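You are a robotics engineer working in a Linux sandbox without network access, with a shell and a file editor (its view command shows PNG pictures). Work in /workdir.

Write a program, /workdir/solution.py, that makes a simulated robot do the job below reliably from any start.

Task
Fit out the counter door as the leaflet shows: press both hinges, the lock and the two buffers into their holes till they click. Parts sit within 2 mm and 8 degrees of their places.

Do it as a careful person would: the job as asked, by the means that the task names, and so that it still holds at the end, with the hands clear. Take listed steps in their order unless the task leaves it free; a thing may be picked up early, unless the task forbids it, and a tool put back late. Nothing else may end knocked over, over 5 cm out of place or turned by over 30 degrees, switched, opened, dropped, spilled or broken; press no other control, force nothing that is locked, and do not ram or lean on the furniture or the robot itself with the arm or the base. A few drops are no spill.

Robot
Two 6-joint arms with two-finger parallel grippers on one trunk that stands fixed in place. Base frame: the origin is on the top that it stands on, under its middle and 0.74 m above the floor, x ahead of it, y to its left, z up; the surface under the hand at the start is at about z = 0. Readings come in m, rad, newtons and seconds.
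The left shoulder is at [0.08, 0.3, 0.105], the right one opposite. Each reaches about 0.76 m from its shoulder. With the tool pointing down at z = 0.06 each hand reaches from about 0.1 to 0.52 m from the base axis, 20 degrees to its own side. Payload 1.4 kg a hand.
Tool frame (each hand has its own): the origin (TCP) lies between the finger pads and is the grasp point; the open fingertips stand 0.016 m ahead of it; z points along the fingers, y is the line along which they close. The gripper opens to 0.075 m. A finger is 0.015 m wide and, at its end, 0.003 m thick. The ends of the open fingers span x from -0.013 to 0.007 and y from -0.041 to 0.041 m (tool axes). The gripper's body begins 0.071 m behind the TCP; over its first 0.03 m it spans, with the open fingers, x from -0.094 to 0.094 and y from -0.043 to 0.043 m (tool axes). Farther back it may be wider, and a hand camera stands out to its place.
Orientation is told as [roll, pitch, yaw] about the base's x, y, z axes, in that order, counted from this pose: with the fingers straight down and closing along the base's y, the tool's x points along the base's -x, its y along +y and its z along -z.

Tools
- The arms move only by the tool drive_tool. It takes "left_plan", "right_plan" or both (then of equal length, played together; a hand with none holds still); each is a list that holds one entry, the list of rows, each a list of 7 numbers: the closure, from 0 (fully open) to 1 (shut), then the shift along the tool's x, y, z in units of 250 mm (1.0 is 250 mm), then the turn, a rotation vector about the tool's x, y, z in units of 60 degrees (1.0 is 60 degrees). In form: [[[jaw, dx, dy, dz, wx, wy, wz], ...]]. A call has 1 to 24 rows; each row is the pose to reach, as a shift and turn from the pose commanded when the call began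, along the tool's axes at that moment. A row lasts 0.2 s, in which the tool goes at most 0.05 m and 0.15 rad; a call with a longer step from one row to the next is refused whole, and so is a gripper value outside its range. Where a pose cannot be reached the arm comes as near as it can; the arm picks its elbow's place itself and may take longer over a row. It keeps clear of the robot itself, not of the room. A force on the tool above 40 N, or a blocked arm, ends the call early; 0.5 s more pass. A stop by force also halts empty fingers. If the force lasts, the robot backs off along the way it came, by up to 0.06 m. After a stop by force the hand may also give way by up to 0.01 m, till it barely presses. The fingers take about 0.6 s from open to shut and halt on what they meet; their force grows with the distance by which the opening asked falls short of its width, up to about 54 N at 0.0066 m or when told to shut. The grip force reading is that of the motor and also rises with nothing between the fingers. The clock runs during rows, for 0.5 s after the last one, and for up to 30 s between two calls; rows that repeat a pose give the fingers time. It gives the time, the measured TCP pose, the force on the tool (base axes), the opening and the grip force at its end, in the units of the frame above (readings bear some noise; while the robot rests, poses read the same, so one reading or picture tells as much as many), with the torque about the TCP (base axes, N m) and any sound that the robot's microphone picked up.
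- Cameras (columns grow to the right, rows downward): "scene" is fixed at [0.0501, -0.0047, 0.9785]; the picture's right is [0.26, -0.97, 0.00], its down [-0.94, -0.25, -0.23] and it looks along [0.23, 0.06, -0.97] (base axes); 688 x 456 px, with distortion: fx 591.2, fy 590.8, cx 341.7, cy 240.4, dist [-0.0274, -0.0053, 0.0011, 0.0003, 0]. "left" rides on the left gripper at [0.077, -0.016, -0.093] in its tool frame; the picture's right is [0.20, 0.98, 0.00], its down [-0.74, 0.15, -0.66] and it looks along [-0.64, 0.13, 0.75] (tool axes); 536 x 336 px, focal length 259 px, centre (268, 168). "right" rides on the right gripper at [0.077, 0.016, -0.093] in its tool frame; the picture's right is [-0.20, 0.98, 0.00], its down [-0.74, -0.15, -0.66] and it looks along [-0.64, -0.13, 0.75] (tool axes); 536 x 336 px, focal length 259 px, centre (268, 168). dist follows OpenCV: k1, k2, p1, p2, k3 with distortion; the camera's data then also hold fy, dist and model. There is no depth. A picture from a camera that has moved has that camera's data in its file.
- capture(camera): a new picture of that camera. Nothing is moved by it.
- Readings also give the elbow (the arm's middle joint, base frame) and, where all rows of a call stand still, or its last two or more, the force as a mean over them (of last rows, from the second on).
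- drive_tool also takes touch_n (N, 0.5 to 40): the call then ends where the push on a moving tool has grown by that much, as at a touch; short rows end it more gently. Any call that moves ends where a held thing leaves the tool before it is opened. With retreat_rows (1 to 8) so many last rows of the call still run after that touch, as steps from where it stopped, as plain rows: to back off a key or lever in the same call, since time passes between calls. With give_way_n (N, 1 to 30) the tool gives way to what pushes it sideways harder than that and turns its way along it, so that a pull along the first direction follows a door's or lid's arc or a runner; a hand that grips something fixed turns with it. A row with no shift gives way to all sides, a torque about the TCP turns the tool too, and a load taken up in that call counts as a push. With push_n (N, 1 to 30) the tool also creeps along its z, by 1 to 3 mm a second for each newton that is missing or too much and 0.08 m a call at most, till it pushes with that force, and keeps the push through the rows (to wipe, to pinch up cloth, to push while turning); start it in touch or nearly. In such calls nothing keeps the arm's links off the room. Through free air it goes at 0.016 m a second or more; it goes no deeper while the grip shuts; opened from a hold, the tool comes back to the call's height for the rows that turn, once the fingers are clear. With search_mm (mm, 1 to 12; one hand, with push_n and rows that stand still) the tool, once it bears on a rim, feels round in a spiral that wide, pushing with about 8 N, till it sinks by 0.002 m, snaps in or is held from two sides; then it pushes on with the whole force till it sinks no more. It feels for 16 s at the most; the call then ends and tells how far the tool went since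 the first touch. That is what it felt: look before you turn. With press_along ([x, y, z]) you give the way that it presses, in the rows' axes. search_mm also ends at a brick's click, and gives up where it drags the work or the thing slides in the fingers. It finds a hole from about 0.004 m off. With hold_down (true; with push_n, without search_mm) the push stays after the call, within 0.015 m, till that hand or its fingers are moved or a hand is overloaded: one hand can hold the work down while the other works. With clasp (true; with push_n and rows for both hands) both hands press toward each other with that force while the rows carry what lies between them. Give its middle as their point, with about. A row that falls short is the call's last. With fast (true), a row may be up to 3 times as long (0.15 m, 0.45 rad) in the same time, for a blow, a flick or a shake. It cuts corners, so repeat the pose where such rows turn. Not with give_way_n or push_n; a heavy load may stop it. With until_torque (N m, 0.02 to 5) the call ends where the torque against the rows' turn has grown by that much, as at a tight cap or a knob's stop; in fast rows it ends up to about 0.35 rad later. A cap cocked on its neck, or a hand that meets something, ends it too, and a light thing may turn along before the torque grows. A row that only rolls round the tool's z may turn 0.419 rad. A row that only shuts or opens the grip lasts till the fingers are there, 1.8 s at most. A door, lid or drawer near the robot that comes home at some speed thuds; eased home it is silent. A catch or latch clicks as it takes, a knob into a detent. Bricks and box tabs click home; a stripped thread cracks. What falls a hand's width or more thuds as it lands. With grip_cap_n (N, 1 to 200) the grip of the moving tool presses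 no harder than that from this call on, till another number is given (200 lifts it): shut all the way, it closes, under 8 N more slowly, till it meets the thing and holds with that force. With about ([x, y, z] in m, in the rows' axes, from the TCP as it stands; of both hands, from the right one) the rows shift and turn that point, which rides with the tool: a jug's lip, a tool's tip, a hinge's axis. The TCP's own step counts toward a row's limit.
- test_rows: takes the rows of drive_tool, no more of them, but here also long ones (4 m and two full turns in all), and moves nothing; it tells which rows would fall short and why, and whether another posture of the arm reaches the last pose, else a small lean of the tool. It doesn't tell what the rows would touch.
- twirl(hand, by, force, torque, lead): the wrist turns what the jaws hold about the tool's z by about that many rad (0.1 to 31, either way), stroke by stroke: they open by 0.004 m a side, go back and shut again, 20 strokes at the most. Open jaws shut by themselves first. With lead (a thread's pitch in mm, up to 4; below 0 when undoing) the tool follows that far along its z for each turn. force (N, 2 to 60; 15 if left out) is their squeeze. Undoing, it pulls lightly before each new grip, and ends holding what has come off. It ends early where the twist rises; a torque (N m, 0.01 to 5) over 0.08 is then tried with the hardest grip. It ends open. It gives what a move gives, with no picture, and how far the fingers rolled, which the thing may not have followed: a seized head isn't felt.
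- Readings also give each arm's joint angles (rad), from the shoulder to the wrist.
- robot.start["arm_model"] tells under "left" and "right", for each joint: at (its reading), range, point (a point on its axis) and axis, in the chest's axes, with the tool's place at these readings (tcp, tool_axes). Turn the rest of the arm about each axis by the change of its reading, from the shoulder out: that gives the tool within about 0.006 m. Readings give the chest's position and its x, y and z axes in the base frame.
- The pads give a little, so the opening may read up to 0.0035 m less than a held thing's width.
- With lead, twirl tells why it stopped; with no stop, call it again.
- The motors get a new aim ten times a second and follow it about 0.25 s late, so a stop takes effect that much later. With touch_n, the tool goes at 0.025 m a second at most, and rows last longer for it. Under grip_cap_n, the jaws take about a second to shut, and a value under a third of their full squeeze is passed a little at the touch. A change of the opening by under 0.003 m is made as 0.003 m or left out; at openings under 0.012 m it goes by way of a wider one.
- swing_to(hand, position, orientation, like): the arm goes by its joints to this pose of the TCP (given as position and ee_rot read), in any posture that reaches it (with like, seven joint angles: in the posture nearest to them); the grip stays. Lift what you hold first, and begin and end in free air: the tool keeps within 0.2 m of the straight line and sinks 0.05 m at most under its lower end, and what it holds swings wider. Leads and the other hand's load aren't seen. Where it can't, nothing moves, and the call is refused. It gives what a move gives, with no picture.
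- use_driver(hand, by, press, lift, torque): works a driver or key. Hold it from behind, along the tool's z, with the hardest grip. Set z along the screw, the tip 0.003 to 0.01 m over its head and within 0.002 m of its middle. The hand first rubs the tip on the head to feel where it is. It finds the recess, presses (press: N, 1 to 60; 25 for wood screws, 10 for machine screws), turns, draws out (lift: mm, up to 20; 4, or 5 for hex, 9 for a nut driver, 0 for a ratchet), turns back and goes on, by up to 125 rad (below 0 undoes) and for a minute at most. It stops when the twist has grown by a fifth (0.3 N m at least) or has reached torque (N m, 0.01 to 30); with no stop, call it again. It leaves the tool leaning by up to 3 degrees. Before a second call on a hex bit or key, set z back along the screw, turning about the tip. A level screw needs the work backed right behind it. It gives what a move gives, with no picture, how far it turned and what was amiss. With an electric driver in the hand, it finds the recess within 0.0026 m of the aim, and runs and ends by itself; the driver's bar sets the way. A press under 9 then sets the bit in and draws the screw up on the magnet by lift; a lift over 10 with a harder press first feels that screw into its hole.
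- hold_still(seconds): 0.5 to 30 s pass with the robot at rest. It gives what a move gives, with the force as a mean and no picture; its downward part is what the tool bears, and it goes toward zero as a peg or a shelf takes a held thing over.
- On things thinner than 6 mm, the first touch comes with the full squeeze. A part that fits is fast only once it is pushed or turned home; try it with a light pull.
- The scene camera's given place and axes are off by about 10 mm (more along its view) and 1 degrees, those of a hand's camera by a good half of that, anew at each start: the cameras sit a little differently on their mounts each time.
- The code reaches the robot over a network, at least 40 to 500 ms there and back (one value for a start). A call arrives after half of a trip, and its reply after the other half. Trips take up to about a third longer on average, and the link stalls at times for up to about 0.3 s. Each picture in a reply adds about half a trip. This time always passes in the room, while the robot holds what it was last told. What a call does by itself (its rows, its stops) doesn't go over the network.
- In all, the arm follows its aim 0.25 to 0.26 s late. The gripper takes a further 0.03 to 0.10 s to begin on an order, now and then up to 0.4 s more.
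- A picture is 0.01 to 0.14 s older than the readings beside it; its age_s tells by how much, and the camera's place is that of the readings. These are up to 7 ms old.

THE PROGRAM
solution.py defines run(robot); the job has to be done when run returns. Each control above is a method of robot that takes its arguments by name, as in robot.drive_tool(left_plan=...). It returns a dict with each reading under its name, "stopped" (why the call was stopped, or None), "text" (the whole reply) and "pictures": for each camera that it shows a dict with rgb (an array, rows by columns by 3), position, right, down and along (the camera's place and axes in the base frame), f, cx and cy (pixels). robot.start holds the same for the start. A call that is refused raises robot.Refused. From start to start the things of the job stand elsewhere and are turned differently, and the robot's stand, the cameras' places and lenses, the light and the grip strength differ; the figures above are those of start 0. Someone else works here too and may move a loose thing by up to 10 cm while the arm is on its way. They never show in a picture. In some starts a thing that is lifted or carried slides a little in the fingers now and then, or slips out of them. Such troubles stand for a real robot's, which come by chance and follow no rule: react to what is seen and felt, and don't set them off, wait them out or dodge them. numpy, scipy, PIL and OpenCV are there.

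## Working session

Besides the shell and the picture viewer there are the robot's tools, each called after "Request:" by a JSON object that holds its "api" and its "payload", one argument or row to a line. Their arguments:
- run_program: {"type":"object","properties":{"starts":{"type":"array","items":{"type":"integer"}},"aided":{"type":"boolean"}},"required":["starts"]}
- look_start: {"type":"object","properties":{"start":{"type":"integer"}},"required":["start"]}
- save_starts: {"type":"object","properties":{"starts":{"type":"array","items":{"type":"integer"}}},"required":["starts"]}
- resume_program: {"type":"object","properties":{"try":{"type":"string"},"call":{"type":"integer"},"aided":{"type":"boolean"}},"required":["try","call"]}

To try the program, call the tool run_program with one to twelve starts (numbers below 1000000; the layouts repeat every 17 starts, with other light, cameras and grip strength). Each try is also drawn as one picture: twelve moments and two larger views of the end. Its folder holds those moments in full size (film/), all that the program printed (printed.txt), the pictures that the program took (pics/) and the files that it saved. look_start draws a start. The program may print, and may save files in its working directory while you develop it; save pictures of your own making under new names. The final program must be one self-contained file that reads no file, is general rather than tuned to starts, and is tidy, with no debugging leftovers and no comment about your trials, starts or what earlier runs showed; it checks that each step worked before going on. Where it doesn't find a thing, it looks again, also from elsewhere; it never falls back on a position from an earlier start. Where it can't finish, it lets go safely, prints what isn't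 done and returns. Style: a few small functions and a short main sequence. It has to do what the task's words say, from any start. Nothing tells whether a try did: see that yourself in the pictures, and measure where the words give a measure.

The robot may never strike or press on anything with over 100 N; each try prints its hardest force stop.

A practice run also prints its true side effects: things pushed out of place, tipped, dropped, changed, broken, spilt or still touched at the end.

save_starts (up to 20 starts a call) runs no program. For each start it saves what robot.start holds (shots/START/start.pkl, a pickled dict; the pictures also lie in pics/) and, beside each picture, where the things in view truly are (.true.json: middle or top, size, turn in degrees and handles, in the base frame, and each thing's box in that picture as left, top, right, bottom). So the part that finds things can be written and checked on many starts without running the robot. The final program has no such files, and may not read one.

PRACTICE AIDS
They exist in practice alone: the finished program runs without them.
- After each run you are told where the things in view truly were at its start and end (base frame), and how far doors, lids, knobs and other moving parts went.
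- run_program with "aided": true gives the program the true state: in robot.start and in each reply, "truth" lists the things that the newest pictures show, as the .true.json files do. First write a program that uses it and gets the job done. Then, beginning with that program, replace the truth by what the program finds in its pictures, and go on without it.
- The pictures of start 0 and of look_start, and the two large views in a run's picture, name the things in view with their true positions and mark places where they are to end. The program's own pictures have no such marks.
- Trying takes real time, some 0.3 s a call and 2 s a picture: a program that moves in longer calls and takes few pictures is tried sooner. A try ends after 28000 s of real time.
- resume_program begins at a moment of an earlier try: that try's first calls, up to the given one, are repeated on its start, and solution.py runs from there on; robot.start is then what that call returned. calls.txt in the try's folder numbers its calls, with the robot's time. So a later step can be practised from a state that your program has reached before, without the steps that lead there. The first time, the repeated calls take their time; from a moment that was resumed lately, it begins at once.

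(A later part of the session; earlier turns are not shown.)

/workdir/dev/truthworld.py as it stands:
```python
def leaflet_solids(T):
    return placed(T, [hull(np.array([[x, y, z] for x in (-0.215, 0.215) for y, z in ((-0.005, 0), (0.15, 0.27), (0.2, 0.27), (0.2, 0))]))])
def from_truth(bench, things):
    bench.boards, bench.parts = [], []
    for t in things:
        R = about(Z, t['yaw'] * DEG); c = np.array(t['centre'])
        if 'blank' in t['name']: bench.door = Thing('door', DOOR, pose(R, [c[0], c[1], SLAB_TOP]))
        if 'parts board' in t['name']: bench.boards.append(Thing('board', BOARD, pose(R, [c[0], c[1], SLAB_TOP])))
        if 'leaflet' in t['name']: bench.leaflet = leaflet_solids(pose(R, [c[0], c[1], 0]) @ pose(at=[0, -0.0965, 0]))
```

```bash
cd /workdir; cat dev/lib.py; cat dev/t34.py; cat dev/reach.py; cat dev/t32.py dev/t33.py
```

```text
import glob,pickle,json,time,sys
for _f in sorted(glob.glob('/workdir/src/[0-9]*.py')):
    exec(compile(open(_f).read(),_f,'exec'))
from mont import load,montage
np.set_printoptions(precision=2,suppress=True,linewidth=200)
def draw(view,items,scale=3,centre=None,half=70,gamma=0.7):
    im=(255*(view.rgb[:,:,::-1]/255.)**gamma).astype('u1')
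    o=np.zeros(2)
    if centre is not None:
        c=view.project(np.array(centre,float).reshape(1,3))[0].round().astype(int); o=c-half
        im=cv2.warpAffine(im,np.array([[1,0,-o[0]],[0,1,-o[1]]],float),(2*half,2*half))
    im=cv2.resize(im,None,fx=scale,fy=scale,interpolation=cv2.INTER_CUBIC)
    for k,(shape,T,bl) in enumerate(items):
        for p in view.edges(shape,T,bl).pixel:
            cv2.circle(im,tuple((((p-o+.5)*scale-.5)*16).astype(int)),12,[(0,255,0),(0,0,255),(255,0,0),(255,0,255),(255,255,0)][k%5],-1,16,4)
    return im
def text(im,s): cv2.putText(im,s,(3,14),0,.5,(0,0,0),3); cv2.putText(im,s,(3,14),0,.5,(0,255,255),1); return im
exec(open('/workdir/dev/truthworld.py').read())
class Fake:
    class Refused(Exception): pass
def getlog(run,start=None):
    f=glob.glob(f'/workdir/runs/{int(run):03d}_start{"*" if start is None else start}/log.pkl')[0]
    L=pickle.load(open(f,'rb'))
    for c in L['calls']:
        for p in c[2].get('pictures',{}).values(): p['rgb']=cv2.imdecode(p['rgb'],1)
    return L
class Replay(Fake):
    def __init__(s,L): s.L=L; s.start=L['start']; s.n=0
    def __getattr__(s,name):
        def call(**kw):
            if s.n>=len(s.L['calls']): raise EOFError
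            c=s.L['calls'][s.n]; s.n+=1
            assert c[0]==name,(s.n,c[0],name)
            if 'refused' in c[2]: raise s.Refused(c[2]['refused'])
            return c[2]
        return call
def views_of(L):
    """bench + all hand views of a log (uncalibrated)"""
    r=Replay(L); b=Bench(r); V=[]; b.scene=[]; last={}
    for n,(name,kw,out) in enumerate(L['calls']):
        if name=='capture':
            if kw['camera']=='scene': r.n=n; b.scene.append(b.overview()); continue
            arm=b.arms[kw['camera']=='right']; r.n=n; v=b.snap(arm); v.n=n; v.q_read=getattr(arm,'q_read',arm.q); v.last=last.get(arm.hand); V.append(v)
        elif 'left_position' in out:
            for arm in b.arms:
                q=arm.q; arm.read(out); arm.q_read=arm.q
                if name=='swing_to' and kw['hand']==arm.hand: arm.aim=angles_for(inv(arm.plain_foot)@pose(Rotation.from_euler('xyz',kw['orientation']).as_matrix()@DOWN,kw['position']))
                if arm.hand+'_plan' in kw:
                    row=np.array(kw[arm.hand+'_plan'][0][-1]); arm.opening=OPEN*(1-row[0])
                    arm.aim=arm.q if out['stopped'] else angles_for(inv(arm.plain_foot)@arm.plain(arm.aim)@twist(np.r_[row[4:]*60*DEG,row[1:4]*.25]))
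                if arm.hand+'_plan' in kw: last[arm.hand]=arm.q-q
    return b,V
def plot(series,title='',size=(300,260),line=False):
    im=np.full((size[1],size[0],3),255,'u1'); A=np.vstack([np.c_[x,y] for x,y in series]); lo,hi=A.min(0),A.max(0); hi=hi+1e-9
    f=lambda p:((p-lo)/(hi-lo)*[size[0]-40,-(size[1]-50)]+[20,size[1]-22]).astype(int)
    o=f(np.zeros(2)); cv2.line(im,(int(np.clip(o[0],-9,9999)),0),(int(np.clip(o[0],-9,9999)),size[1]),(200,)*3); cv2.line(im,(0,int(np.clip(o[1],-9,9999))),(size[0],int(np.clip(o[1],-9,9999))),(200,)*3)
    for k,(x,y) in enumerate(series):
        c=[(0,0,255),(0,160,0),(255,0,0),(200,0,200),(0,160,200),(160,160,0)][k%6]; P=f(np.c_[x,y])
        for p in P: cv2.circle(im,tuple(map(int,p)),2,c,-1)
        if line: cv2.polylines(im,[P.astype('i4')],False,c)
    cv2.putText(im,title+' y %.2f..%.2f'%(lo[1],hi[1]),(3,12),0,.42,0); cv2.putText(im,'x %.2f..%.2f'%(lo[0],hi[0]),(3,size[1]-4),0,.42,0); cv2.rectangle(im,(0,0),(size[0]-1,size[1]-1),0)
    return im
def load_bench(run,start,n=None,pics=True):
    D=f'/workdir/runs/{int(run):03d}_start{start}'; L=pickle.load(open(D+'/log.pkl','rb'))
    ns=sorted(int(f.split('bench')[-1][:-4]) for f in glob.glob(D+'/bench*.pkl')); n=ns[0] if n is None else max(k for k in ns if k<=n)
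    d=pickle.load(open(f'{D}/bench{n}.pkl','rb'))
    r=Fake(); r.start=L['start']; b=Bench(r); b.door=Thing('door',DOOR,d['door']); b.boards=[Thing('board',BOARD,T) for T in d['boards']]; b.leaflet=d['leaflet']; b.headroom=0.; b.L=L
    for a,e in zip(b.arms,d['arms']): a.__dict__.update(e)
    for e in d['views'] if pics else ():
        v=View.__new__(View); v.__dict__.update(e,arm=b.arms[e['arm']=='right'],rgb=cv2.imdecode(list(L['calls'][e['n']][2]['pictures'].values())[0]['rgb'],1)); b.views.append(v)
    b.parts=[mkpart(*p) for p in d['parts']]
    return b
def view_at(b,n):
    C=b.L['calls']
    while C[n][0]!='capture': n-=1
    arm=b.arms[C[n][1]['camera']=='right']; k=n
    while 'left_position' not in C[k][2]: k-=1
    arm.read(C[k][2]); arm.aim=arm.q; p=list(C[n][2]['pictures'].values())[0]; p=dict(p,rgb=cv2.imdecode(p['rgb'],1))
    b.robot.capture=lambda camera:{'pictures':{camera:p}}
    v=b.snap(arm); v.n=n; return v
def mkpart(name,T,home=False,spot=None):
    p=Part([k for k in KINDS if k.name==name][0]); p.pose,p.home,p.spot=T,home,spot; return p
def log(*a,fit=None): pass
from lib import *
def moves(run,st):
    L=pickle.load(open(f'/workdir/runs/{run:03d}_start{st}/log.pkl','rb')); r=Fake(); r.start=L['start']; b=Bench(r); out=[]; ok={a.hand:False for a in b.arms}
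    for n,(name,kw,rep) in enumerate(L['calls']):
        if 'left_position' not in rep: continue
        for a in b.arms:
            q0,aim0=a.q,a.aim; a.read(rep)
            if name=='swing_to' and kw['hand']==a.hand:
                a.aim=angles_for(inv(a.plain_foot)@pose(Rotation.from_euler('xyz',kw['orientation']).as_matrix()@DOWN,kw['position'])); ok[a.hand]=True
            elif a.hand+'_plan' in kw:
                rows=np.array(kw[a.hand+'_plan'][0]); aims=angles_for(inv(a.plain_foot)@a.plain(a.aim)@twist(np.c_[rows[:,4:]*60*DEG,rows[:,1:4]*.25])); a.aim=aims[-1]
                if ok[a.hand]: out.append(dict(n=n,hand=a.hand,q0=q0,aim0=aim0,q=a.q,aims=aims,kw=kw,stopped=rep['stopped'] or 'out of reach' in rep['text'],F=np.array(rep[a.hand+'_ft_force']),M=np.array(rep[a.hand+'_moment'])))
            if rep['stopped'] or 'out of reach' in rep['text'] or ('push_n' in kw and a.hand+'_plan' in kw): ok[a.hand]=False
    return out
if __name__=='__main__':
  ims=[]; D={}
  for st in (2,4,6,7):
    M=moves(18,st); D[st]=M
    for h in ('left','right'):
        S=[m for m in M if m['hand']==h and not m['stopped'] and 'push_n' not in m['kw'] and len(m['aims'])>=7 and np.allclose(m['aims'][-1],m['aims'][-5])]
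        line=[]
        for j in range(6):
            R=[]
            for m in S:
                way=np.vstack([m['aim0'],m['aims']])[:,j]; tail=way[-12:]; d=np.diff(tail)
                if abs(tail[-1]-tail[0])>4*DEG and (np.all(d>=-1e-6) or np.all(d<=1e-6)): R.append((np.sign(tail[-1]-tail[0]),gravity(m['q'])[j],(way[-1]-m['q'][j])/DEG,friction(m['q'])[j]/DEG))
            s,g,e,f=np.array(R).T; A=np.c_[s*f,np.ones(len(s))]; x=np.linalg.lstsq(A,e,rcond=None)[0]
            line.append('%.2f %+.2f (%.2f>%.2f n%d)'%(*x,np.sqrt(np.mean((e-s*f+DROOP[j]/DEG)**2)),np.std(e-A@x),len(s)))
        print(st,h[0],' | '.join(line))
  # stiffness
  A=[];B=[]
  for st,M in D.items():
    r=Fake(); r.start=pickle.load(open(f'/workdir/shots/{st}/start.pkl','rb')); b=Bench(r)
    for m in M:
        if m['kw'].get('push_n',0)>=25:
            a=b.arms[m['hand']=='right']; T=a.plain(m['q']); J=np.array([np.r_[(a.plain(m['q']+1e-5*e)-T)[:3,3],Rotation.from_matrix(a.plain(m['q']+1e-5*e)[:3,:3]@T[:3,:3].T).as_rotvec()]/1e-5 for e in np.eye(6)]).T
            tau=J.T@np.r_[m['F'],m['M']]; rot=Rotation.from_matrix(T[:3,:3]@a.plain(m['aims'][-1])[:3,:3].T).as_rotvec()
            A.append(J[3:]*tau); B.append(rot)
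  A=np.vstack(A);B=np.concatenate(B); x=np.linalg.lstsq(A,B,rcond=None)[0]; print('K',1/x,len(B),np.std(B)/DEG,np.std(B-A@x)/DEG)
import pickle,sys,glob,numpy as np
np.set_printoptions(precision=0,suppress=True,linewidth=200)
for f in sorted(glob.glob('/workdir/runs/%03d_start*/log.pkl'%int(sys.argv[1]))):
    for n,(name,kw,r) in enumerate(pickle.load(open(f,'rb'))['calls']):
        if 'refused' in r: print(f.split('/')[3],n,'refused',name,np.degrees(kw.get('like',[0])),r['refused'][:100])
        for l in r.get('text','').split('\n'):
            if 'out of reach' in l: h='left' if 'left_plan' in kw else 'right'; print(f.split('/')[3],n,np.degrees(r[h+'_joint angles'])[[0,1,3,4,5,6]],l[:230])
from lib import *
def truth_bench(st):
    tr=[]
    for s in (st,st+17):
        for f in glob.glob(f'/workdir/shots/{s}/pics/*.true.json'):
            t=json.load(open(f)); t=t if isinstance(t,list) else t['things']
            for x in t:
                if not any(x['name']==y['name'] and norm(np.subtract(x['centre'],y['centre']))<.02 for y in tr): tr.append(x)
    r=Fake(); r.start=pickle.load(open(f'/workdir/shots/{st}/start.pkl','rb')); b=Bench(r); from_truth(b,tr); b.headroom=0
    for t in tr:
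        for key,kind in zip(('concealed','brass','buffer'),KINDS):
            if key in t['name']:
                tilt=t['tilt']*(t['tilt']>10); tilt=-tilt if key=='concealed' and tilt<95 else tilt
                R=about(Z,t['yaw']*DEG)@about(X,tilt*DEG); T=pose(R,np.array(t['centre'])-R@kind.shape.centre)
                if tilt or t['foot_top_z'][0]<.0005: T=raised(T,-carry(T,kind.shape.corners)[:,2].min())
                b.parts.append(mkpart(kind.name,T))
    return b
tl=lambda T:np.arccos(np.clip(-T[2,2],-1,1))/DEG*np.sign(T[2,0])
if __name__=='__main__':
  print([len(k.grips.hold) for k in KINDS])
  for st in map(int,sys.argv[1:]):
    b=truth_bench(st)
    for kind in KINDS:
        for p in b.kin(kind):
            out=[]; t=time.time()
            for s in kind.spots:
                P=Plan(b,p,s)
                if np.isfinite(P.cost):
                    arm,hold,o=P.first_grip(); out.append('%.1f %s %.0f/%.0f o%.0f'%(P.cost,arm.hand[0],tl(p.pose@hold),tl(hold),o/MM))
                else: out.append('INF %s %s'%(np.isfinite(P.picks).any(),np.isfinite(P.onward).any()))
            print(st,p.name,p.centre[:2],'t%.0f'%(np.arccos(p.pose[2,2])/DEG),' | '.join(out),'%.0fs'%(time.time()-t))
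        b.parts=[p for p in b.parts if p.kind is not kind]+[mkpart(kind.name,b.door.pose@s) for s in kind.spots]
from t32 import *
for st,name,xy in ((0,'buffer',(.22,-.25)),(1,'lock',(.11,.01)),(1,'buffer',(.55,.35)),(3,'buffer',(.27,.32)),(12,'hinge',(.64,.27)),(12,'buffer',(.56,.34)),(12,'buffer',(.06,-.08)),(13,'buffer',(.22,.36)),(15,'buffer',(.29,-.44)),(16,'buffer',(.36,-.33))):
    b=truth_bench(st); p=min([p for p in b.parts if p.name==name],key=lambda p:norm(p.centre[:2]-xy)); kind=p.kind
    b.parts=[x for x in b.parts if KINDS.index(x.kind)>=KINDS.index(kind)]
    slabs=[s for t in b.slabs for s in t.boxes()]; c=p.centre*[1,1,0]+.009*Z
    print(st,name,p.centre,'to slab %.1f  part %.1f'%(distance(slabs,c[None])[0]/MM,distance(slabs,carry(p.pose,p.shape.corners)).min()/MM),'leaflet %.0f'%(distance(b.leaflet,c[None])[0]/MM))
    tools=(p.pose@kind.spins[:,None]@kind.grips.hold).reshape(-1,4,4); W=np.tile(kind.grips.width,len(kind.spins)); ok=(np.abs(tools[:,2,1])<.4)&(tools[:,2,2]<-.4); tools,W=tools[ok],W[ok]
    for a in b.arms:
        q=a.solve(tools); fr=np.minimum(slack(q),slack(a.solve(raised(tools,HOVER)))+.03); k=fr>.06
        if not k.any(): continue
        G={n:b.room(a,q[k],S,W[k]+6*MM,False)/MM for n,S in (('table',[TABLE]),('slabs',slabs),('mast',MAST),('leaf',b.leaflet),('parts',[s for x in b.parts if x is not p for s in x.boxes()] or MAST))}
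        m=np.min(list(G.values()),0); i=m.argmax(); print('    ',a.hand,k.sum(),'of',len(k),'tilt %.0f'%tl(tools[k][i]),W[k][i],{n:round(float(g[i]),1) for n,g in G.items()})
```

```bash
cd /workdir; ls runs | tail -20; for s in runs/019_*; do echo $s; grep -h "HOP\|pick" $s/log.txt | cut -c1-140; done
```

```text
015_start20
015_start21
015_start22
015_start23
015_start24
015_start25
016_start18
016_start19
017_start0
017_start7
018_start2
018_start4
018_start6
018_start7
019_start19
019_start21
019_start23
019_start25
019_start27
019_start31
runs/019_start19
163 t435 pick buffer left cost 17.5 tilts 0 -90 0.030
194 t514 pick buffer left cost 7.9 tilts -49 39 0.030
223 t584 pick buffer left cost 3.5 tilts -0 0 0.030
241 t636 HOP 0 [0 0] [-0.3  0.  11.3] [-1.3  0.2  6.2] [-1.2, -0.7, 7.3] 0.015
246 t660 HOP 1 [0 0] [-0.4 -0.5 11.9] [-0.5 -1.6  8.1] [-0.8, -0.3, 3.7] 0.015
251 t683 HOP 2 [0 0] [ 0.1  0.1 10.8] [-1.3  0.2  6.3] [-0.4, 0.3, 1.4] 0.015
257 t704 HOP 0 [1 0] [ 1.   0.5 11.7] [ 1.9 -0.7  8. ] [-0.7, -0.4, 11.0] 0.015
262 t727 HOP 1 [1 0] [ 1.9 -0.6 10.2] [ 1.9 -1.9  7.9] [-0.2, -0.1, 4.6] 0.015
265 t740 HOP 2 [1 0] [ 1.  -0.6 11.8] [-0.   0.3  6.8] [-0.4, -0.3, 3.5] 0.015
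269 t750 HOP 0 [-1  0] [-1.1 -0.4 11.3] [-1.   0.6  7. ] [-1.7, -0.1, 8.7] 0.015
272 t763 HOP 1 [-1  0] [-0.8 -0.3 11.5] [-0.  -1.5  7.7] [-0.3, -0.4, 6.9] 0.015
276 t781 HOP 2 [-1  0] [-1.1 -0.5 10.7] [-1.6 -1.2  7.5] [-0.1, 0.9, 4.7] 0.015
282 t802 HOP 0 [0 1] [-0.  -0.7 12.4] [-0.5 -0.7  7.5] [-1.4, -0.7, 9.1] 0.015
287 t825 HOP 1 [0 1] [-0.5  1.5 12.1] [ 0.7 -0.5  7.2] [-2.2, -0.6, 5.3] 0.015
292 t848 HOP 2 [0 1] [ 0.8  1.8 10.6] [-0.1  1.1  3.5] [0.4, -0.6, 0.5] 0.015
296 t859 HOP 0 [ 0 -1] [ 0.1 -1.2 11.8] [-0.2 -1.1  7.3] [-1.0, 1.1, 6.7] 0.015
299 t872 HOP 1 [ 0 -1] [-0.2 -1.6 11.1] [ 1.2 -2.6  7.6] [-0.6, -0.5, 4.8] 0.015
302 t884 HOP 2 [ 0 -1] [ 0.3 -0.8 11.8] [-0.  -0.2  6.6] [-1.2, 0.4, 4.0] 0.015
306 t895 HOP 0 [2 0] [ 2.3 -0.1 11.2] [1.9 0.1 7.1] [-2.8, -1.2, 8.3] 0.015
309 t908 HOP 1 [2 0] [ 1.7  0.4 11.6] [ 2.2 -0.3  7.8] [0.1, -0.1, 5.5] 0.015
313 t925 HOP 2 [2 0] [ 2.4 -0.5 11.1] [ 2.8 -0.9  7.3] [-1.5, -0.2, 4.9] 0.015
319 t947 HOP 0 [-2  0] [-1.7 -0.  11.5] [-2.   1.2  7.3] [-1.1, -0.9, 9.7] 0.015
323 t964 HOP 1 [-2  0] [-1.7 -0.3 11. ] [-1.1 -0.7  7.3] [-1.6, -1.2, 5.2] 0.015
328 t988 HOP 2 [-2  0] [-1.7  1.  11.3] [-3.1 -0.2  7.3] [-0.4, 1.7, 3.4] 0.015
runs/019_start21
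160 t474 pick buffer left cost 17.9 tilts -0 90 0.030
190 t558 pick buffer right cost 8.0 tilts -50 39 0.030
212 t636 HOP 0 [0 0] [-1.2 -0.7 11.4] [ 0.2 -0.2  3.8] [0.0, -4.7, 4.3] 0.0146
217 t661 HOP 1 [0 0] [ 0.7  2.4 11. ] [-0.6 -1.   4.1] [-0.5, 0.0, 2.2] 0.0146
221 t680 HOP 2 [0 0] [ 0.  -0.1 11.5] [-0.4 -0.4  4. ] [-0.6, 0.2, 1.0] 0.0146
227 t703 HOP 0 [1 0] [ 0.2  0.6 10.2] [ 0.8 -0.   3.5] [0.2, -3.8, 4.9] 0.0146
232 t728 HOP 1 [1 0] [ 0.3 -0.9 11.4] [ 0.1 -0.6  3.9] [-1.9, -0.4, 2.6] 0.0146
237 t753 HOP 2 [1 0] [ 0.8 -0.5 11.1] [ 0.4 -0.1  3.6] [-0.4, 0.7, 1.8] 0.0146
243 t776 HOP 0 [-1  0] [-1.1 -0.5 10.8] [ 0.3 -0.1  4.7] [-1.0, 1.3, 1.8] 0.0146
248 t802 HOP 1 [-1  0] [-1.   1.5 10.6] [1.1 0.5 4.5] [0.4, 0.5, 0.3] 0.0146
252 t821 HOP 2 [-1  0] [-1.2 -0.5 11. ] [0.5 0.  4.7] [-0.2, 0.0, 1.0] 0.0146
258 t844 HOP 0 [0 1] [ 0.3  0.1 11.2] [0.3 0.5 3.9] [0.9, -1.7, 4.0] 0.0146
263 t869 HOP 1 [0 1] [0.8 1.8 9.5] [2.5 1.6 9. ] [-0.1, -0.7, 3.9] 0.0146
268 t894 HOP 2 [0 1] [ 0.4  1.8 10.8] [2.8 2.2 9. ] [-0.7, -0.2, 3.9] 0.0146
272 t906 HOP 0 [ 0 -1] [-0.2 -0.4 11.2] [ 0.5 -0.1  3.7] [0.8, -0.7, 2.3] 0.0146
277 t931 HOP 1 [ 0 -1] [-0.1 -1.3 10.3] [ 0.1 -2.6  8.7] [1.2, -2.2, 4.2] 0.0146
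281 t950 HOP 2 [ 0 -1] [-0.5 -0.7 10.8] [ 0.1 -0.7  3.9] [-0.4, 0.7, 1.1] 0.0146
287 t973 HOP 0 [2 0] [ 0.9  0.  11.2] [ 1.3 -0.2  4. ] [-0.1, -3.3, 3.6] 0.0146
292 t998 HOP 1 [2 0] [ 3.3 -0.3 10.7] [ 4.6 -1.6  8.7] [0.5, -0.4, 2.2] 0.0146
297 t1023 HOP 2 [2 0] [ 1.4  0.3 11.7] [ 1.1 -0.3  3.9] [0.2, -1.1, 1.4] 0.0146
303 t1046 HOP 0 [-2  0] [-3.3 -0.7 11. ] [ 0.9 -0.5  5.1] [0.0, -0.9, 1.3] 0.0146
308 t1071 HOP 1 [-2  0] [-3.   0.8  9.4] [-1.6  0.7  8.7] [-0.5, -0.8, 4.9] 0.0146
313 t1096 HOP 2 [-2  0] [-0.9 -0.7 10.9] [ 0.8 -0.1  7. ] [0.4, -0.2, 1.9] 0.0146
runs/019_start23
166 t434 pick buffer left cost 17.5 tilts -0 90 0.030
193 t499 pick buffer left cost 8.3 tilts -45 45 0.030
217 t577 HOP 0 [0 0] [-0.6 -0.2 10.8] [ 1.8 -2.1  7.6] [-1.1, -0.6, 3.6] 0.0145
221 t594 HOP 1 [0 0] [ 0.3 -0.4 11.1] [ 1.4 -2.   7.8] [0.6, -0.1, 2.5] 0.0145
226 t618 HOP 2 [0 0] [ 0.8  0.2 10.5] [-0.  -0.4  3.9] [-1.0, -1.6, 1.6] 0.0145
232 t639 HOP 0 [1 0] [ 0.4 -0.3 11.1] [ 1.8 -2.9  7.6] [-1.0, 0.4, 4.0] 0.0145
235 t652 HOP 1 [1 0] [ 0.9 -0.5 11.1] [ 1.6 -1.9  7.6] [-0.1, -1.1, 2.7] 0.0145
240 t675 HOP 2 [1 0] [ 1.   0.4 11.3] [ 2.9 -0.7  7.5] [-1.8, 1.3, 3.6] 0.0145
246 t696 HOP 0 [-1  0] [-1.1 -0.2 11. ] [ 0.5 -2.7  7.2] [-1.3, 0.9, 3.4] 0.0145
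249 t709 HOP 1 [-1  0] [-1.1  0.4 11.5] [ 0.5 -0.   7.7] [-0.2, 1.8, 2.2] 0.0145
254 t732 HOP 2 [-1  0] [-1.1  0.7 11.1] [-0.4 -0.7  7.4] [-0.8, 0.0, 1.9] 0.0145
259 t748 HOP 0 [0 1] [ 0.3  0.5 11.5] [ 1.4 -1.9  7.8] [1.2, -0.3, 2.3] 0.0145
263 t765 HOP 1 [0 1] [ 0.2  0.7 11.2] [ 0.5 -0.8  7.1] [0.5, -0.7, 1.1] 0.0145
268 t789 HOP 2 [0 1] [-0.1  0.3 11.2] [-0.3  0.2  4.6] [-1.1, -0.2, 0.2] 0.0145
274 t810 HOP 0 [ 0 -1] [-0.2 -2.5 11.1] [ 0.8 -4.2  7.3] [-2.1, 0.9, 5.0] 0.0145
278 t828 HOP 1 [ 0 -1] [-0.2 -1.5 11.4] [ 1.4 -3.8  7.6] [-1.2, 0.3, 2.6] 0.0145
283 t851 HOP 2 [ 0 -1] [-0.1 -2.3 11.3] [ 0.4 -3.2  7.6] [-0.4, 0.8, 2.5] 0.0145
288 t867 HOP 0 [2 0] [ 2.3  0.4 11.3] [ 3.4 -3.2  7.6] [-0.4, -0.7, 2.8] 0.0145
293 t890 HOP 1 [2 0] [ 2.4 -0.2 11.2] [ 3.2 -1.5  7.8] [0.0, -0.1, 1.3] 0.0145
297 t908 HOP 2 [2 0] [ 1.7 -0.1 11.4] [ 3.  -1.   7.5] [-0.2, 1.2, 1.9] 0.0145
301 t918 HOP 0 [-2  0] [-1.9  0.2 11.1] [-0.8 -2.3  7.5] [-0.8, 0.4, 3.2] 0.0145
306 t942 HOP 1 [-2  0] [-1.8  1.1 10.5] [-0.8  0.4  6.8] [0.0, -0.1, 1.5] 0.0145
310 t960 HOP 2 [-2  0] [-2.4 -0.  11.1] [-1.   0.2  7. ] [-0.6, 1.4, 0.9] 0.0145
runs/019_start25
161 t410 pick buffer left cost 8.3 tilts -50 39 0.030
209 t515 pick buffer left cost 18.1 tilts 0 -90 0.030
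234 t568 pick buffer left cost 9.1 tilts -50 39 0.030
252 t613 HOP 0 [0 0] [-0.3  0.4 10.6] [-0.2 -0.5  2.8] [-1.0, 0.8, 1.8] 0.0144
257 t636 HOP 1 [0 0] [ 0.4  0.1 11.3] [ 0.  -0.9  8.1] [-2.4, 1.3, 4.0] 0.0144
262 t659 HOP 2 [0 0] [ 0.7  0.  10.9] [0.4 0.1 2.5] [0.0, 0.4, 1.1] 0.0144
268 t681 HOP 0 [1 0] [ 0.6  0.1 10.7] [ 3.9 -0.8  8.8] [-1.5, 0.7, 3.7] 0.0144
271 t693 HOP 1 [1 0] [ 0.4 -0.1 11.2] [ 2.5 -0.7  8.5] [-0.5, -0.3, 3.3] 0.0144
274 t706 HOP 2 [1 0] [ 0.5  0.3 11.4] [2.9 0.6 8.7] [-0.7, 0.1, 2.7] 0.0144
278 t716 HOP 0 [-1  0] [-0.5 -0.4 11.4] [-0.2 -0.3  4.8] [0.2, 1.2, 1.5] 0.0144
283 t739 HOP 1 [-1  0] [-1.1 -0.3 11.6] [-0.5 -1.7  8.4] [-0.7, 1.6, 4.0] 0.0144
288 t762 HOP 2 [-1  0] [-1.6 -0.4 10.8] [0.1 0.5 4.6] [-0.6, -1.9, 0.1] 0.0144
293 t778 HOP 0 [0 1] [ 0.5  1.5 11.2] [0.6 0.2 3. ] [-0.3, -0.3, 2.3] 0.0144
296 t791 HOP 1 [0 1] [ 0.3  0.7 11.6] [ 0.4 -1.   8.3] [-1.7, 1.0, 3.2] 0.0144
299 t803 HOP 2 [0 1] [-0.2  0.8 11.1] [0.1 0.2 3.3] [-0.1, 0.4, 0.4] 0.0144
305 t824 HOP 0 [ 0 -1] [-0.2 -1.8 11.6] [ 2.3 -2.4  8.3] [-1.6, 0.1, 4.1] 0.0144
308 t837 HOP 1 [ 0 -1] [ 0.4 -1.3 11.7] [ 1.9 -2.2  8.6] [-0.6, 1.7, 3.0] 0.0144
311 t849 HOP 2 [ 0 -1] [-0.4 -1.3 11.3] [ 0.9 -0.7  7.8] [-2.7, 1.6, 3.7] 0.0144
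316 t865 HOP 0 [2 0] [ 2.1 -0.7 11.3] [ 4.7 -2.   8.5] [-0.5, -0.3, 4.2] 0.0144
321 t888 HOP 1 [2 0] [ 2.9  0.5 10.7] [ 3.7 -0.5  8.9] [-1.1, 0.3, 3.4] 0.0144
324 t900 HOP 2 [2 0] [ 1.9  0.2 11.1] [4.  0.2 9. ] [-0.2, 1.1, 1.8] 0.0144
330 t922 HOP 0 [-2  0] [-1.4  0.7 11.1] [-1.4  0.7  6.9] [-0.4, 1.9, 3.6] 0.0144
335 t945 HOP 1 [-2  0] [-2.  -0.6 11.3] [-0.5  0.1  8.6] [-1.4, 0.3, 2.0] 0.0144
338 t957 HOP 2 [-2  0] [-1.5  0.3 10.9] [-0.6  1.1  4.5] [0.0, -0.8, 0.5] 0.0144
runs/019_start27
158 t422 pick buffer left cost 17.4 tilts -2 -90 0.030
187 t492 pick buffer left cost 8.3 tilts -45 45 0.030
208 t554 HOP 0 [0 0] [ 0.1 -0.2 10.8] [ 0.1 -1.7 10.3] [0.5, 1.1, 0.1] 0.0144
212 t566 HOP 1 [0 0] [ 0.2  0.4 10.5] [ 0.5 -0.1  9.8] [-0.4, 0.5, 0.2] 0.0144
218 t588 HOP 2 [0 0] [-0.  -1.5 11.5] [ 1.  -1.8 10.1] [-0.8, 0.6, 0.2] 0.0144
224 t610 HOP 0 [1 0] [ 0.9 -0.7 11.5] [ 3.7 -0.3  9.6] [-1.6, 0.8, 4.7] 0.0144
229 t634 HOP 1 [1 0] [ 0.8 -0.8 11.9] [2.2 0.1 8.5] [-3.0, 0.2, 3.6] 0.0144
234 t658 HOP 2 [1 0] [ 1.2  0.3 11.5] [1.4 0.1 4.7] [-0.9, 0.0, -0.1] 0.0144
240 t680 HOP 0 [-1  0] [-1.5  0.3 12.7] [0.5 0.1 6.1] [-0.4, -0.7, 2.2] 0.0144
245 t704 HOP 1 [-1  0] [-0.8  0.1 12.2] [0.3 0.2 6. ] [0.4, 0.1, 1.2] 0.0144
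250 t727 HOP 2 [-1  0] [-1.1  0.1 12.3] [0.8 0.4 4.9] [-0.6, 0.3, -0.5] 0.0144
256 t749 HOP 0 [0 1] [ 0.2  1.1 12. ] [2.4 2.  9.8] [-2.9, 0.9, 5.1] 0.0144
261 t773 HOP 1 [0 1] [-0.1  0.4 11.5] [ 0.2 -0.2  5.4] [-0.2, -0.6, 0.2] 0.0144
266 t797 HOP 2 [0 1] [ 1.6  1.9 11.5] [3.3 2.2 9.8] [0.2, 1.1, 1.2] 0.0144
272 t819 HOP 0 [ 0 -1] [ 0.9 -1.2 12.7] [ 1.3 -0.8  8.6] [-3.1, 0.5, 5.2] 0.0144
277 t843 HOP 1 [ 0 -1] [ 0.7 -0.4 11.6] [ 0.9 -0.9  6.6] [-0.2, 0.4, 0.8] 0.0144
282 t866 HOP 2 [ 0 -1] [ 0.  -0.4 11.6] [ 0.8 -0.1  6.3] [-0.7, -0.1, 0.3] 0.0144
287 t883 HOP 0 [2 0] [ 2.4  0.1 11.9] [ 3.4 -0.3 10. ] [-0.5, -0.1, 4.9] 0.0144
292 t906 HOP 1 [2 0] [ 1.8 -0.1 12.2] [ 3.1 -1.   9.9] [-1.7, 1.1, 3.6] 0.0144
297 t930 HOP 2 [2 0] [ 1.7 -0.4 11.5] [ 3.2 -0.3  9. ] [-3.1, -1.0, 3.0] 0.0144
303 t952 HOP 0 [-2  0] [-3.1 -0.2 11.1] [-0.1 -0.2  7.1] [-1.0, -0.7, 1.9] 0.0144
308 t976 HOP 1 [-2  0] [-2.1 -0.4 11.6] [-0.5 -0.3  8.7] [-0.7, 1.0, 1.2] 0.0144
313 t999 HOP 2 [-2  0] [-2.2  0.2 12.3] [-1.  -0.2  8.5] [-0.4, 0.6, 1.7] 0.0144
runs/019_start31
164 t436 pick buffer left cost 18.5 tilts 2 90 0.030
191 t500 pick buffer right cost 9.3 tilts -54 35 0.030
218 t590 HOP 0 [0 0] [ 0.5  1.  10.1] [-0.3  1.8  4.7] [-0.4, -1.2, 2.0] 0.0139
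223 t614 HOP 1 [0 0] [ 1.1  0.8 11.9] [-1.2  2.   5.5] [-1.0, -1.3, 0.1] 0.0139
228 t638 HOP 2 [0 0] [-0.5  0.6 10. ] [-0.8  1.8  5.2] [-0.4, -0.9, 0.3] 0.0139
234 t659 HOP 0 [1 0] [ 0.3 -0.3 10.5] [1.8 2.2 4.5] [-0.4, 1.0, 3.1] 0.0139
239 t683 HOP 1 [1 0] [-0.1  1.6 10.8] [-0.1  1.7  6.1] [0.6, 0.4, 0.2] 0.0139
244 t706 HOP 2 [1 0] [-0.4 -1.5  9.1] [-0.8 -0.1  3.1] [-0.9, 0.8, -1.0] 0.0139
250 t728 HOP 0 [-1  0] [-0.7 -0.8  9.3] [-1.5  2.2  4.2] [-1.4, 0.1, 2.3] 0.0139
255 t751 HOP 1 [-1  0] [-2.2  1.7 10.7] [-1.8  1.8  5.2] [-0.7, 1.1, 1.6] 0.0139
260 t775 HOP 2 [-1  0] [-0.7  1.3 10.9] [-0.4  0.   3.6] [0.1, -0.3, 0.8] 0.0139
266 t796 HOP 0 [0 1] [-1.1  3.6 11.2] [-0.4  2.3  4.6] [-1.2, -1.5, 2.1] 0.0139
271 t820 HOP 1 [0 1] [-1.  -0.5  8.8] [-1.4  3.7  5.4] [1.2, 0.5, 0.8] 0.0139
276 t844 HOP 2 [0 1] [ 0.   1.8 11.4] [-0.   1.9  5.3] [-0.9, 0.1, 0.7] 0.0139
282 t865 HOP 0 [ 0 -1] [ 1.1 -1.  10.3] [0.4 0.9 4.7] [-0.5, 0.8, 1.8] 0.0139
287 t889 HOP 1 [ 0 -1] [ 0.1 -1.  11.5] [-0.4  2.   6.5] [0.3, 0.5, 0.5] 0.0139
292 t912 HOP 2 [ 0 -1] [-0.9 -0.9 10.3] [-0.1 -0.1  3.5] [0.4, 0.8, 0.8] 0.0139
298 t934 HOP 0 [2 0] [ 0.7  0.1 11.8] [0.8 1.9 4.6] [-0.7, 0.7, 2.4] 0.0139
303 t958 HOP 1 [2 0] [0.2 0.6 9.8] [0.9 2.1 5.9] [-0.3, -0.4, 0.5] 0.0139
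308 t981 HOP 2 [2 0] [ 2.8 -0.4  9.3] [4.5 2.2 5.6] [0.2, -0.9, -0.2] 0.0139
314 t1003 HOP 0 [-2  0] [-3.5  0.9 10.5] [-3.1  2.6  4.3] [-0.3, 0.4, 2.5] 0.0139
319 t1026 HOP 1 [-2  0] [-2.4 -0.8 10.7] [-2.8  2.2  6. ] [-0.8, 0.2, -0.5] 0.0139
324 t1050 HOP 2 [-2  0] [-1.8  1.7 11.8] [-2.3  2.7  5.6] [0.3, 0.8, 0.0] 0.0139
```

```bash
cd /workdir; for s in runs/018_*; do echo $s; grep -h "pick\|light\|search\|twist\|firm\|press\|home\|again\|afresh" $s/log.txt | cut -c1-135 | head -42; done
```

```text
runs/018_start2
122 t418 pick hinge right cost 2.9 tilts -15 -15 0.032
143 t489   light [ 0.2  0.1 -0.1  0.3 -0.1 15.3] F[0.8, 0.9, 5.7] 
145 t508   search [ 0.7 -0.1 -0.7 -0.3 -0.2 15.3] F[-4.3, -4.6, 8.5] the right tool went since the first touch: [-0.0005, 0.0001, 0.000
147 t514   twist [ 1.3  0.4 -1.9  0.5 -0.3 15.1] F[-1.8, -1.6, 7.3] 
159 t554   light [ 0.1  0.1 -0.2 -0.2  0.1 15.5] F[1.7, -0.2, 5.8] 
161 t573   search [ 0.3 -0.3 -0.8 -1.  -0.5 15.5] F[-4.0, -4.0, 8.1] the right tool went since the first touch: [-0.0003, 0.0002, 0.000
163 t579   twist [ 1.1  0.3 -1.9 -0.2 -0.3 15.4] F[-0.7, -0.9, 7.6] 
173 t608   light [ 0.1  0.1 -0.2 -2.2 -0.2 15.2] F[1.0, 0.8, 7.2] 
175 t626   search [ 0.5 -0.1 -1.3 -2.1 -0.4 15.2] F[-1.6, -2.8, 8.0] the right tool went since the first touch: [-0.0004, 0.0001, 0.000
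177 t632   twist [ 1.1  0.2 -2.2 -2.1 -0.9 15.4] F[-0.2, -0.5, 7.9] 
188 t667   light [-0.   0.2  0.1  2.1 -0.4  5.5] F[1.1, 0.8, 6.5] 
191 t672   firm [ 2.2  2.5 -0.7 -0.1  1.4  2.8] F[-0.6, -1.6, 29.1] heard: snap
200 t694   home? True (np.float64(0.6170889446448927), np.float32(578.98804))
200 t694 pick hinge left cost 2.9 tilts -15 -15 0.032
221 t763   light [ 0.7 -0.3 -0.1  1.3  3.  11. ] F[1.5, 0.1, 7.8] 
223 t782   search [ 1.4 -0.1 -0.1  0.5  3.2 10.8] F[-3.4, 1.1, 8.3] the left tool went since the first touch: [-0.0005, 0.0, 0.0]
225 t788   twist [ 2.1 -0.5 -0.5  0.5  3.  10.8] F[1.7, 1.2, 10.3] 
236 t823   light [ 0.4 -0.3 -0.   0.5  1.8 11. ] F[0.8, -0.6, 7.4] 
237 t833     ! stopped in row 4 (left hand): it sank and bears again, or is held from two sides; the commanded pose is now the measured
238 t834   search [-0.1  0.8  0.5  1.  -0.4  1. ] F[-0.6, -0.8, 3.6] the left tool went since the first touch: [-0.0018, -0.001, -0.010
241 t840   firm [ 2.  -0.6  0.9  1.   1.6 -1.3] F[-1.5, 3.3, 28.8] heard: snap
250 t862   home? True (np.float64(0.4362707105850162), np.float32(580.8059))
250 t862 pick lock right cost 4.2 tilts 0 0 0.053
257 t884 Trying again: the fingers met something by the lock
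267 t908 pick lock right cost 4.7 tilts 4 0 0.053
287 t993   light [ 0.   0.4  0.1 -0.6 -0.7  8. ] F[0.3, 1.3, -0.1] 
290 t999   firm [-0.3  2.9 -0.4 -0.4 -1.   5.9] F[1.9, -3.4, 27.7] 
342 t1199   press left 0.0 tilt 10 [-1.   1.7  0.6 -7.5 -2.1 -0.8] F[-11.0, 6.5, 30.0] heard: snap
343 t1202   home? False (0.0, 0)
364 t1269 pick buffer left cost 5.4 tilts 25 -15 0.030
384 t1351   light [-0.7  0.5 -0.1 -2.4 -2.   5.3] F[-0.2, 0.6, 8.8] 
387 t1357   firm [-2.1  1.2 -0.4 -4.7 -4.6  3.7] F[-5.2, 4.9, 30.6] 
395 t1374 pick buffer left cost 9.0 tilts 39 -52 0.030
414 t1437   light [-0.5  0.9 -0.1 -4.8 -1.1  9.1] F[-2.3, 1.0, 6.2] 
416 t1456   search [-5.6  6.   0.3 -5.8 -4.7  8.7] F[0.1, -0.6, 7.1] the left tool went since the first touch: [0.0019, 0.0005, -0.0011
417 t1456 Looking afresh: the door is not where it was
511 t1753 pick buffer left cost 8.0 tilts 37 -52 0.030
531 t1823   light [-0.6  0.1  0.3 -0.6 -0.8  2.3] F[-4.4, 2.8, 8.7] 
532 t1823 Looking afresh: the door is not where it was
640 t2144   press left 0.0 tilt 10 [ 0.3 -1.5 -0.  -1.2  0.1  1.2] F[-3.1, 2.8, 30.5] heard: snap
641 t2146   home? False (0.0, 0)
648 t2161 pick buffer right cost 20.4 tilts -15 -90 0.036
runs/018_start4
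112 t361 pick hinge right cost 2.8 tilts -0 0 0.032
132 t426   light [ 0.5 -0.1 -0.1  0.2  0.5  1.5] F[-0.1, 0.9, 5.7] 
135 t431   firm [ 2.2 -1.2 -0.1  0.1  1.8 -0.2] F[0.3, 0.7, 28.6] heard: snap
144 t454   home? True (np.float64(0.5821567463770281), np.float32(597.3601))
144 t454 pick hinge left cost 3.2 tilts -15 -15 0.032
165 t521   light [-0.2 -0.2  0.   0.5 -0.4  7.3] F[1.1, -1.9, 6.9] 
168 t527   firm [-3.3 -2.4  0.3  1.3 -0.1  5.3] F[-6.1, 6.1, 27.4] 
184 t593   press right 0.034 tilt 20 [ 2.5 -2.4  0.   0.4 -2.2  2. ] F[-2.0, -6.0, 28.7] heard: snap
192 t618   home? True (np.float64(0.587946745642079), np.float32(537.8222))
192 t618 pick lock right cost 3.7 tilts 0 0 0.053
212 t679   light [ 0.  -0.5 -0.1  0.6 -0.5  4.5] F[-0.3, -0.4, 0.6] 
215 t684   firm [ 1.1 -1.3 -0.1  0.4 -0.2 -0.1] F[-2.4, -5.7, 30.1] heard: snap
217 t690   home? False (0.0, 0)
223 t702 pick buffer right cost 17.6 tilts -0 90 0.030
245 t770 pick buffer right cost 8.4 tilts 38 -52 0.030
267 t842   light [ 0.  -0.8 -0.2  0.9 -0.3  9.7] F[-2.4, -1.0, 5.8] 
268 t853     ! stopped in row 4 (right hand): it sank and bears again, or is held from two sides; the commanded pose is now the measure
269 t854   search [-1.4  0.3  0.2  0.6 -2.5  3.2] F[-0.9, -1.1, 3.5] the right tool went since the first touch: [0.0018, 0.0003, -0.006
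285 t896   press right 0.0 tilt 0 [ 1.5  0.5 -0.  -0.5 -1.6  0.3] F[-6.4, -1.1, 32.8] heard: snap
286 t899   home? False (0.0, 0)
293 t914 pick buffer left cost 18.8 tilts -0 90 0.030
318 t991 pick buffer right cost 9.1 tilts 38 -52 0.030
339 t1055   light [-2.3  0.9  0.2 -2.6 -7.6  8.9] F[-3.6, -1.7, 4.7] 
341 t1074   search [ -9.    2.9   6.5  -0.8 -14.3   8.8] F[-0.3, 4.6, 5.1] the right tool went since the first touch: [-0.0016, 0.0033,
350 t1097   light [-2.4  1.1  0.2 -2.3 -8.3  8.5] F[-2.7, -0.8, 4.8] 
352 t1116   search [ -8.2   5.2   3.2  -6.7 -14.7   8.5] F[-1.9, 0.2, 6.9] the right tool went since the first touch: [0.0008, -0.0008,
360 t1134   light [ -2.3   1.   -0.   -3.3 -10.5   8.8] F[-1.8, -1.4, 5.1] 
362 t1153   search [ -7.3   4.4   4.   -0.7 -14.8   8.7] F[-8.1, -4.9, 12.8] the right tool went since the first touch: [-0.0044, 0.002
365 t1155 Looking afresh: the door is not where it was
615 t1842 Looking afresh: a buffer was not found
884 t2553 Looking afresh: a buffer was not found
runs/018_start6
113 t338 pick hinge right cost 2.9 tilts -15 -15 0.032
130 t386   light [ 0.3  0.2 -0.1 -0.4  1.6  9.7] F[1.6, 0.7, 7.0] 
131 t391     ! stopped in row 4 (right hand): it sank and bears again, or is held from two sides; the commanded pose is now the measure
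132 t391   search [ 0.8  0.7 -0.  -0.3  0.3  0.9] F[0.0, 0.2, 3.4] the right tool went since the first touch: [-0.0015, -0.0004, -0.008
135 t396   firm [ 2.9  2.  -0.2 -2.4  1.8 -1.5] F[-1.6, -0.8, 29.2] heard: snap
145 t421   home? True (np.float64(0.7085579684027515), np.float32(581.8085))
145 t421 pick hinge left cost 3.2 tilts -15 -15 0.032
154 t454 Trying again: the fingers did not get round the hinge
163 t474 pick hinge left cost 3.4 tilts -15 -15 0.032
170 t512 Trying again: the fingers did not get round the hinge
178 t529 pick hinge left cost 3.7 tilts -15 -15 0.032
183 t546 Trying again: the fingers met something by the hinge
192 t566 pick hinge left cost 3.6 tilts -15 -15 0.032
214 t645   light [ 0.2  0.1  0.3 -0.4  0.6  1.1] F[2.3, -1.9, 5.7] 
217 t650   firm [ 3.  -2.2  0.5  0.8  2.8 -1.4] F[-1.1, 2.4, 27.7] heard: snap
225 t669   home? True (np.float64(0.5531239750188649), np.float32(571.82196))
225 t669 pick lock right cost 3.9 tilts 0 0 0.053
234 t702 Trying again: the fingers did not get round the lock
243 t721 pick lock right cost 4.8 tilts 0 0 0.053
251 t761 Trying again: the fingers did not get round the lock
260 t780 pick lock right cost 5.6 tilts 0 0 0.053
268 t815 Trying again: the fingers did not get round the lock
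276 t832 pick lock right cost 5.3 tilts -15 -15 0.053
284 t869 Trying again: the fingers did not get round the lock
293 t886 pick lock right cost 4.3 tilts -0 0 0.053
301 t922 Trying again: the fingers did not get round the lock
310 t940 pick lock right cost 5.3 tilts -0 0 0.053
318 t978 Trying again: the fingers did not get round the lock
326 t995 pick lock right cost 4.4 tilts 0 0 0.053
334 t1037 Trying again: the fingers did not get round the lock
342 t1054 pick lock right cost 5.8 tilts 15 15 0.053
349 t1086 Trying again: the fingers did not get round the lock
357 t1104 pick lock right cost 6.3 tilts 15 15 0.053
364 t1136 Trying again: the fingers did not get round the lock
372 t1155 Looking afresh: a lock would not go home
471 t1459 pick lock right cost 3.8 tilts -0 0 0.053
492 t1524   light [ 0.6  0.3 -0.1 -0.3  1.7  8.4] F[0.2, -0.1, 0.3] 
495 t1529   firm [ 1.2  1.2 -0.1 -0.6  1.8 -0.2] F[3.1, -1.5, 29.1] heard: snap
497 t1533   home? False (0.0, 0)
504 t1546 pick buffer right cost 17.2 tilts -2 -90 0.030
526 t1620 pick buffer right cost 8.0 tilts 38 -52 0.030
547 t1684   light [-0.3 -0.8  0.3  1.9 -0.6  8.5] F[-3.2, -0.8, 6.7] 
runs/018_start7
142 t429 pick hinge right cost 2.2 tilts 0 0 0.032
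159 t475   light [-0.7 -0.1 -0.2 -0.4 -1.8  7. ] F[0.0, 0.8, 7.7] 
162 t480   firm [-0.9 -1.  -0.1  0.9 -0.3  5.4] F[3.1, -0.6, 30.5] heard: snap
172 t503   home? True (np.float64(0.448577091901515), np.float32(552.40173))
172 t503 pick hinge left cost 2.5 tilts -0 0 0.032
195 t571   light [0.2 0.  0.  0.  1.2 9.5] F[0.6, -0.2, 7.3] 
196 t575     ! stopped in row 4 (left hand): it sank and bears again, or is held from two sides; the commanded pose is now the measured
197 t576   search [ 0.1  0.5 -0.2 -0.4  1.5  2.6] F[-0.2, 0.1, 5.6] the left tool went since the first touch: [-0.0003, 0.0003, -0.007]
200 t580   firm [-0.4  1.7 -0.  -0.8  1.3  1.1] F[3.2, 0.4, 29.3] heard: snap
208 t599   home? True (np.float64(0.5295962461179761), np.float32(559.9862))
208 t599 pick lock right cost 4.3 tilts 0 0 0.053
214 t614 Trying again: the fingers met something by the lock
238 t676 pick lock right cost 4.8 tilts 0 0 0.053
258 t742   light [-0.5  0.1  0.  -1.1 -0.7  6.9] F[0.8, 0.1, -0.1] 
261 t747   firm [-2.2 -1.2  0.  -0.7 -0.8 -1.3] F[0.6, 0.0, 27.5] heard: snap
263 t751   home? False (0.0, 0)
269 t764 pick buffer right cost 6.2 tilts 0 0 0.030
288 t828   light [0.2 0.4 0.  0.2 0.4 5.7] F[2.2, 1.1, 5.2] 
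290 t846   search [-0.4  1.8 -0.6  0.5 -0.5 -1.2] F[-1.4, -5.2, 7.0] the right tool went since the first touch: [0.0001, -0.0005, -0.00
293 t851   firm [-1.7  4.5 -0.8  0.6 -0.5 -2.7] F[-0.9, -5.5, 25.0] heard: snap
296 t861   home? False (0.0, 0)
302 t874 pick buffer left cost 11.1 tilts 38 -52 0.030
309 t902 Trying again: the fingers did not get round the buffer
319 t923 pick buffer left cost 11.0 tilts 37 -52 0.030
339 t982   light [-0.9  0.1 -0.1  0.3 -0.3  8.2] F[3.6, -0.4, 5.7] 
340 t990     ! stopped in row 4 (left hand): it sank and bears again, or is held from two sides; the commanded pose is now the measured
341 t990   search [-3.9 -0.  -0.5  0.5 -3.2  1.2] F[-0.2, -1.4, 1.1] the left tool went since the first touch: [-0.0014, -0.002, -0.007
362 t1050   press right 0.0 tilt 20 [-1.  -1.9  0.7 -0.1  0.6  1.1] F[-7.2, -3.0, 30.4] heard: snap
363 t1052   home? False (0.0, 0)
```

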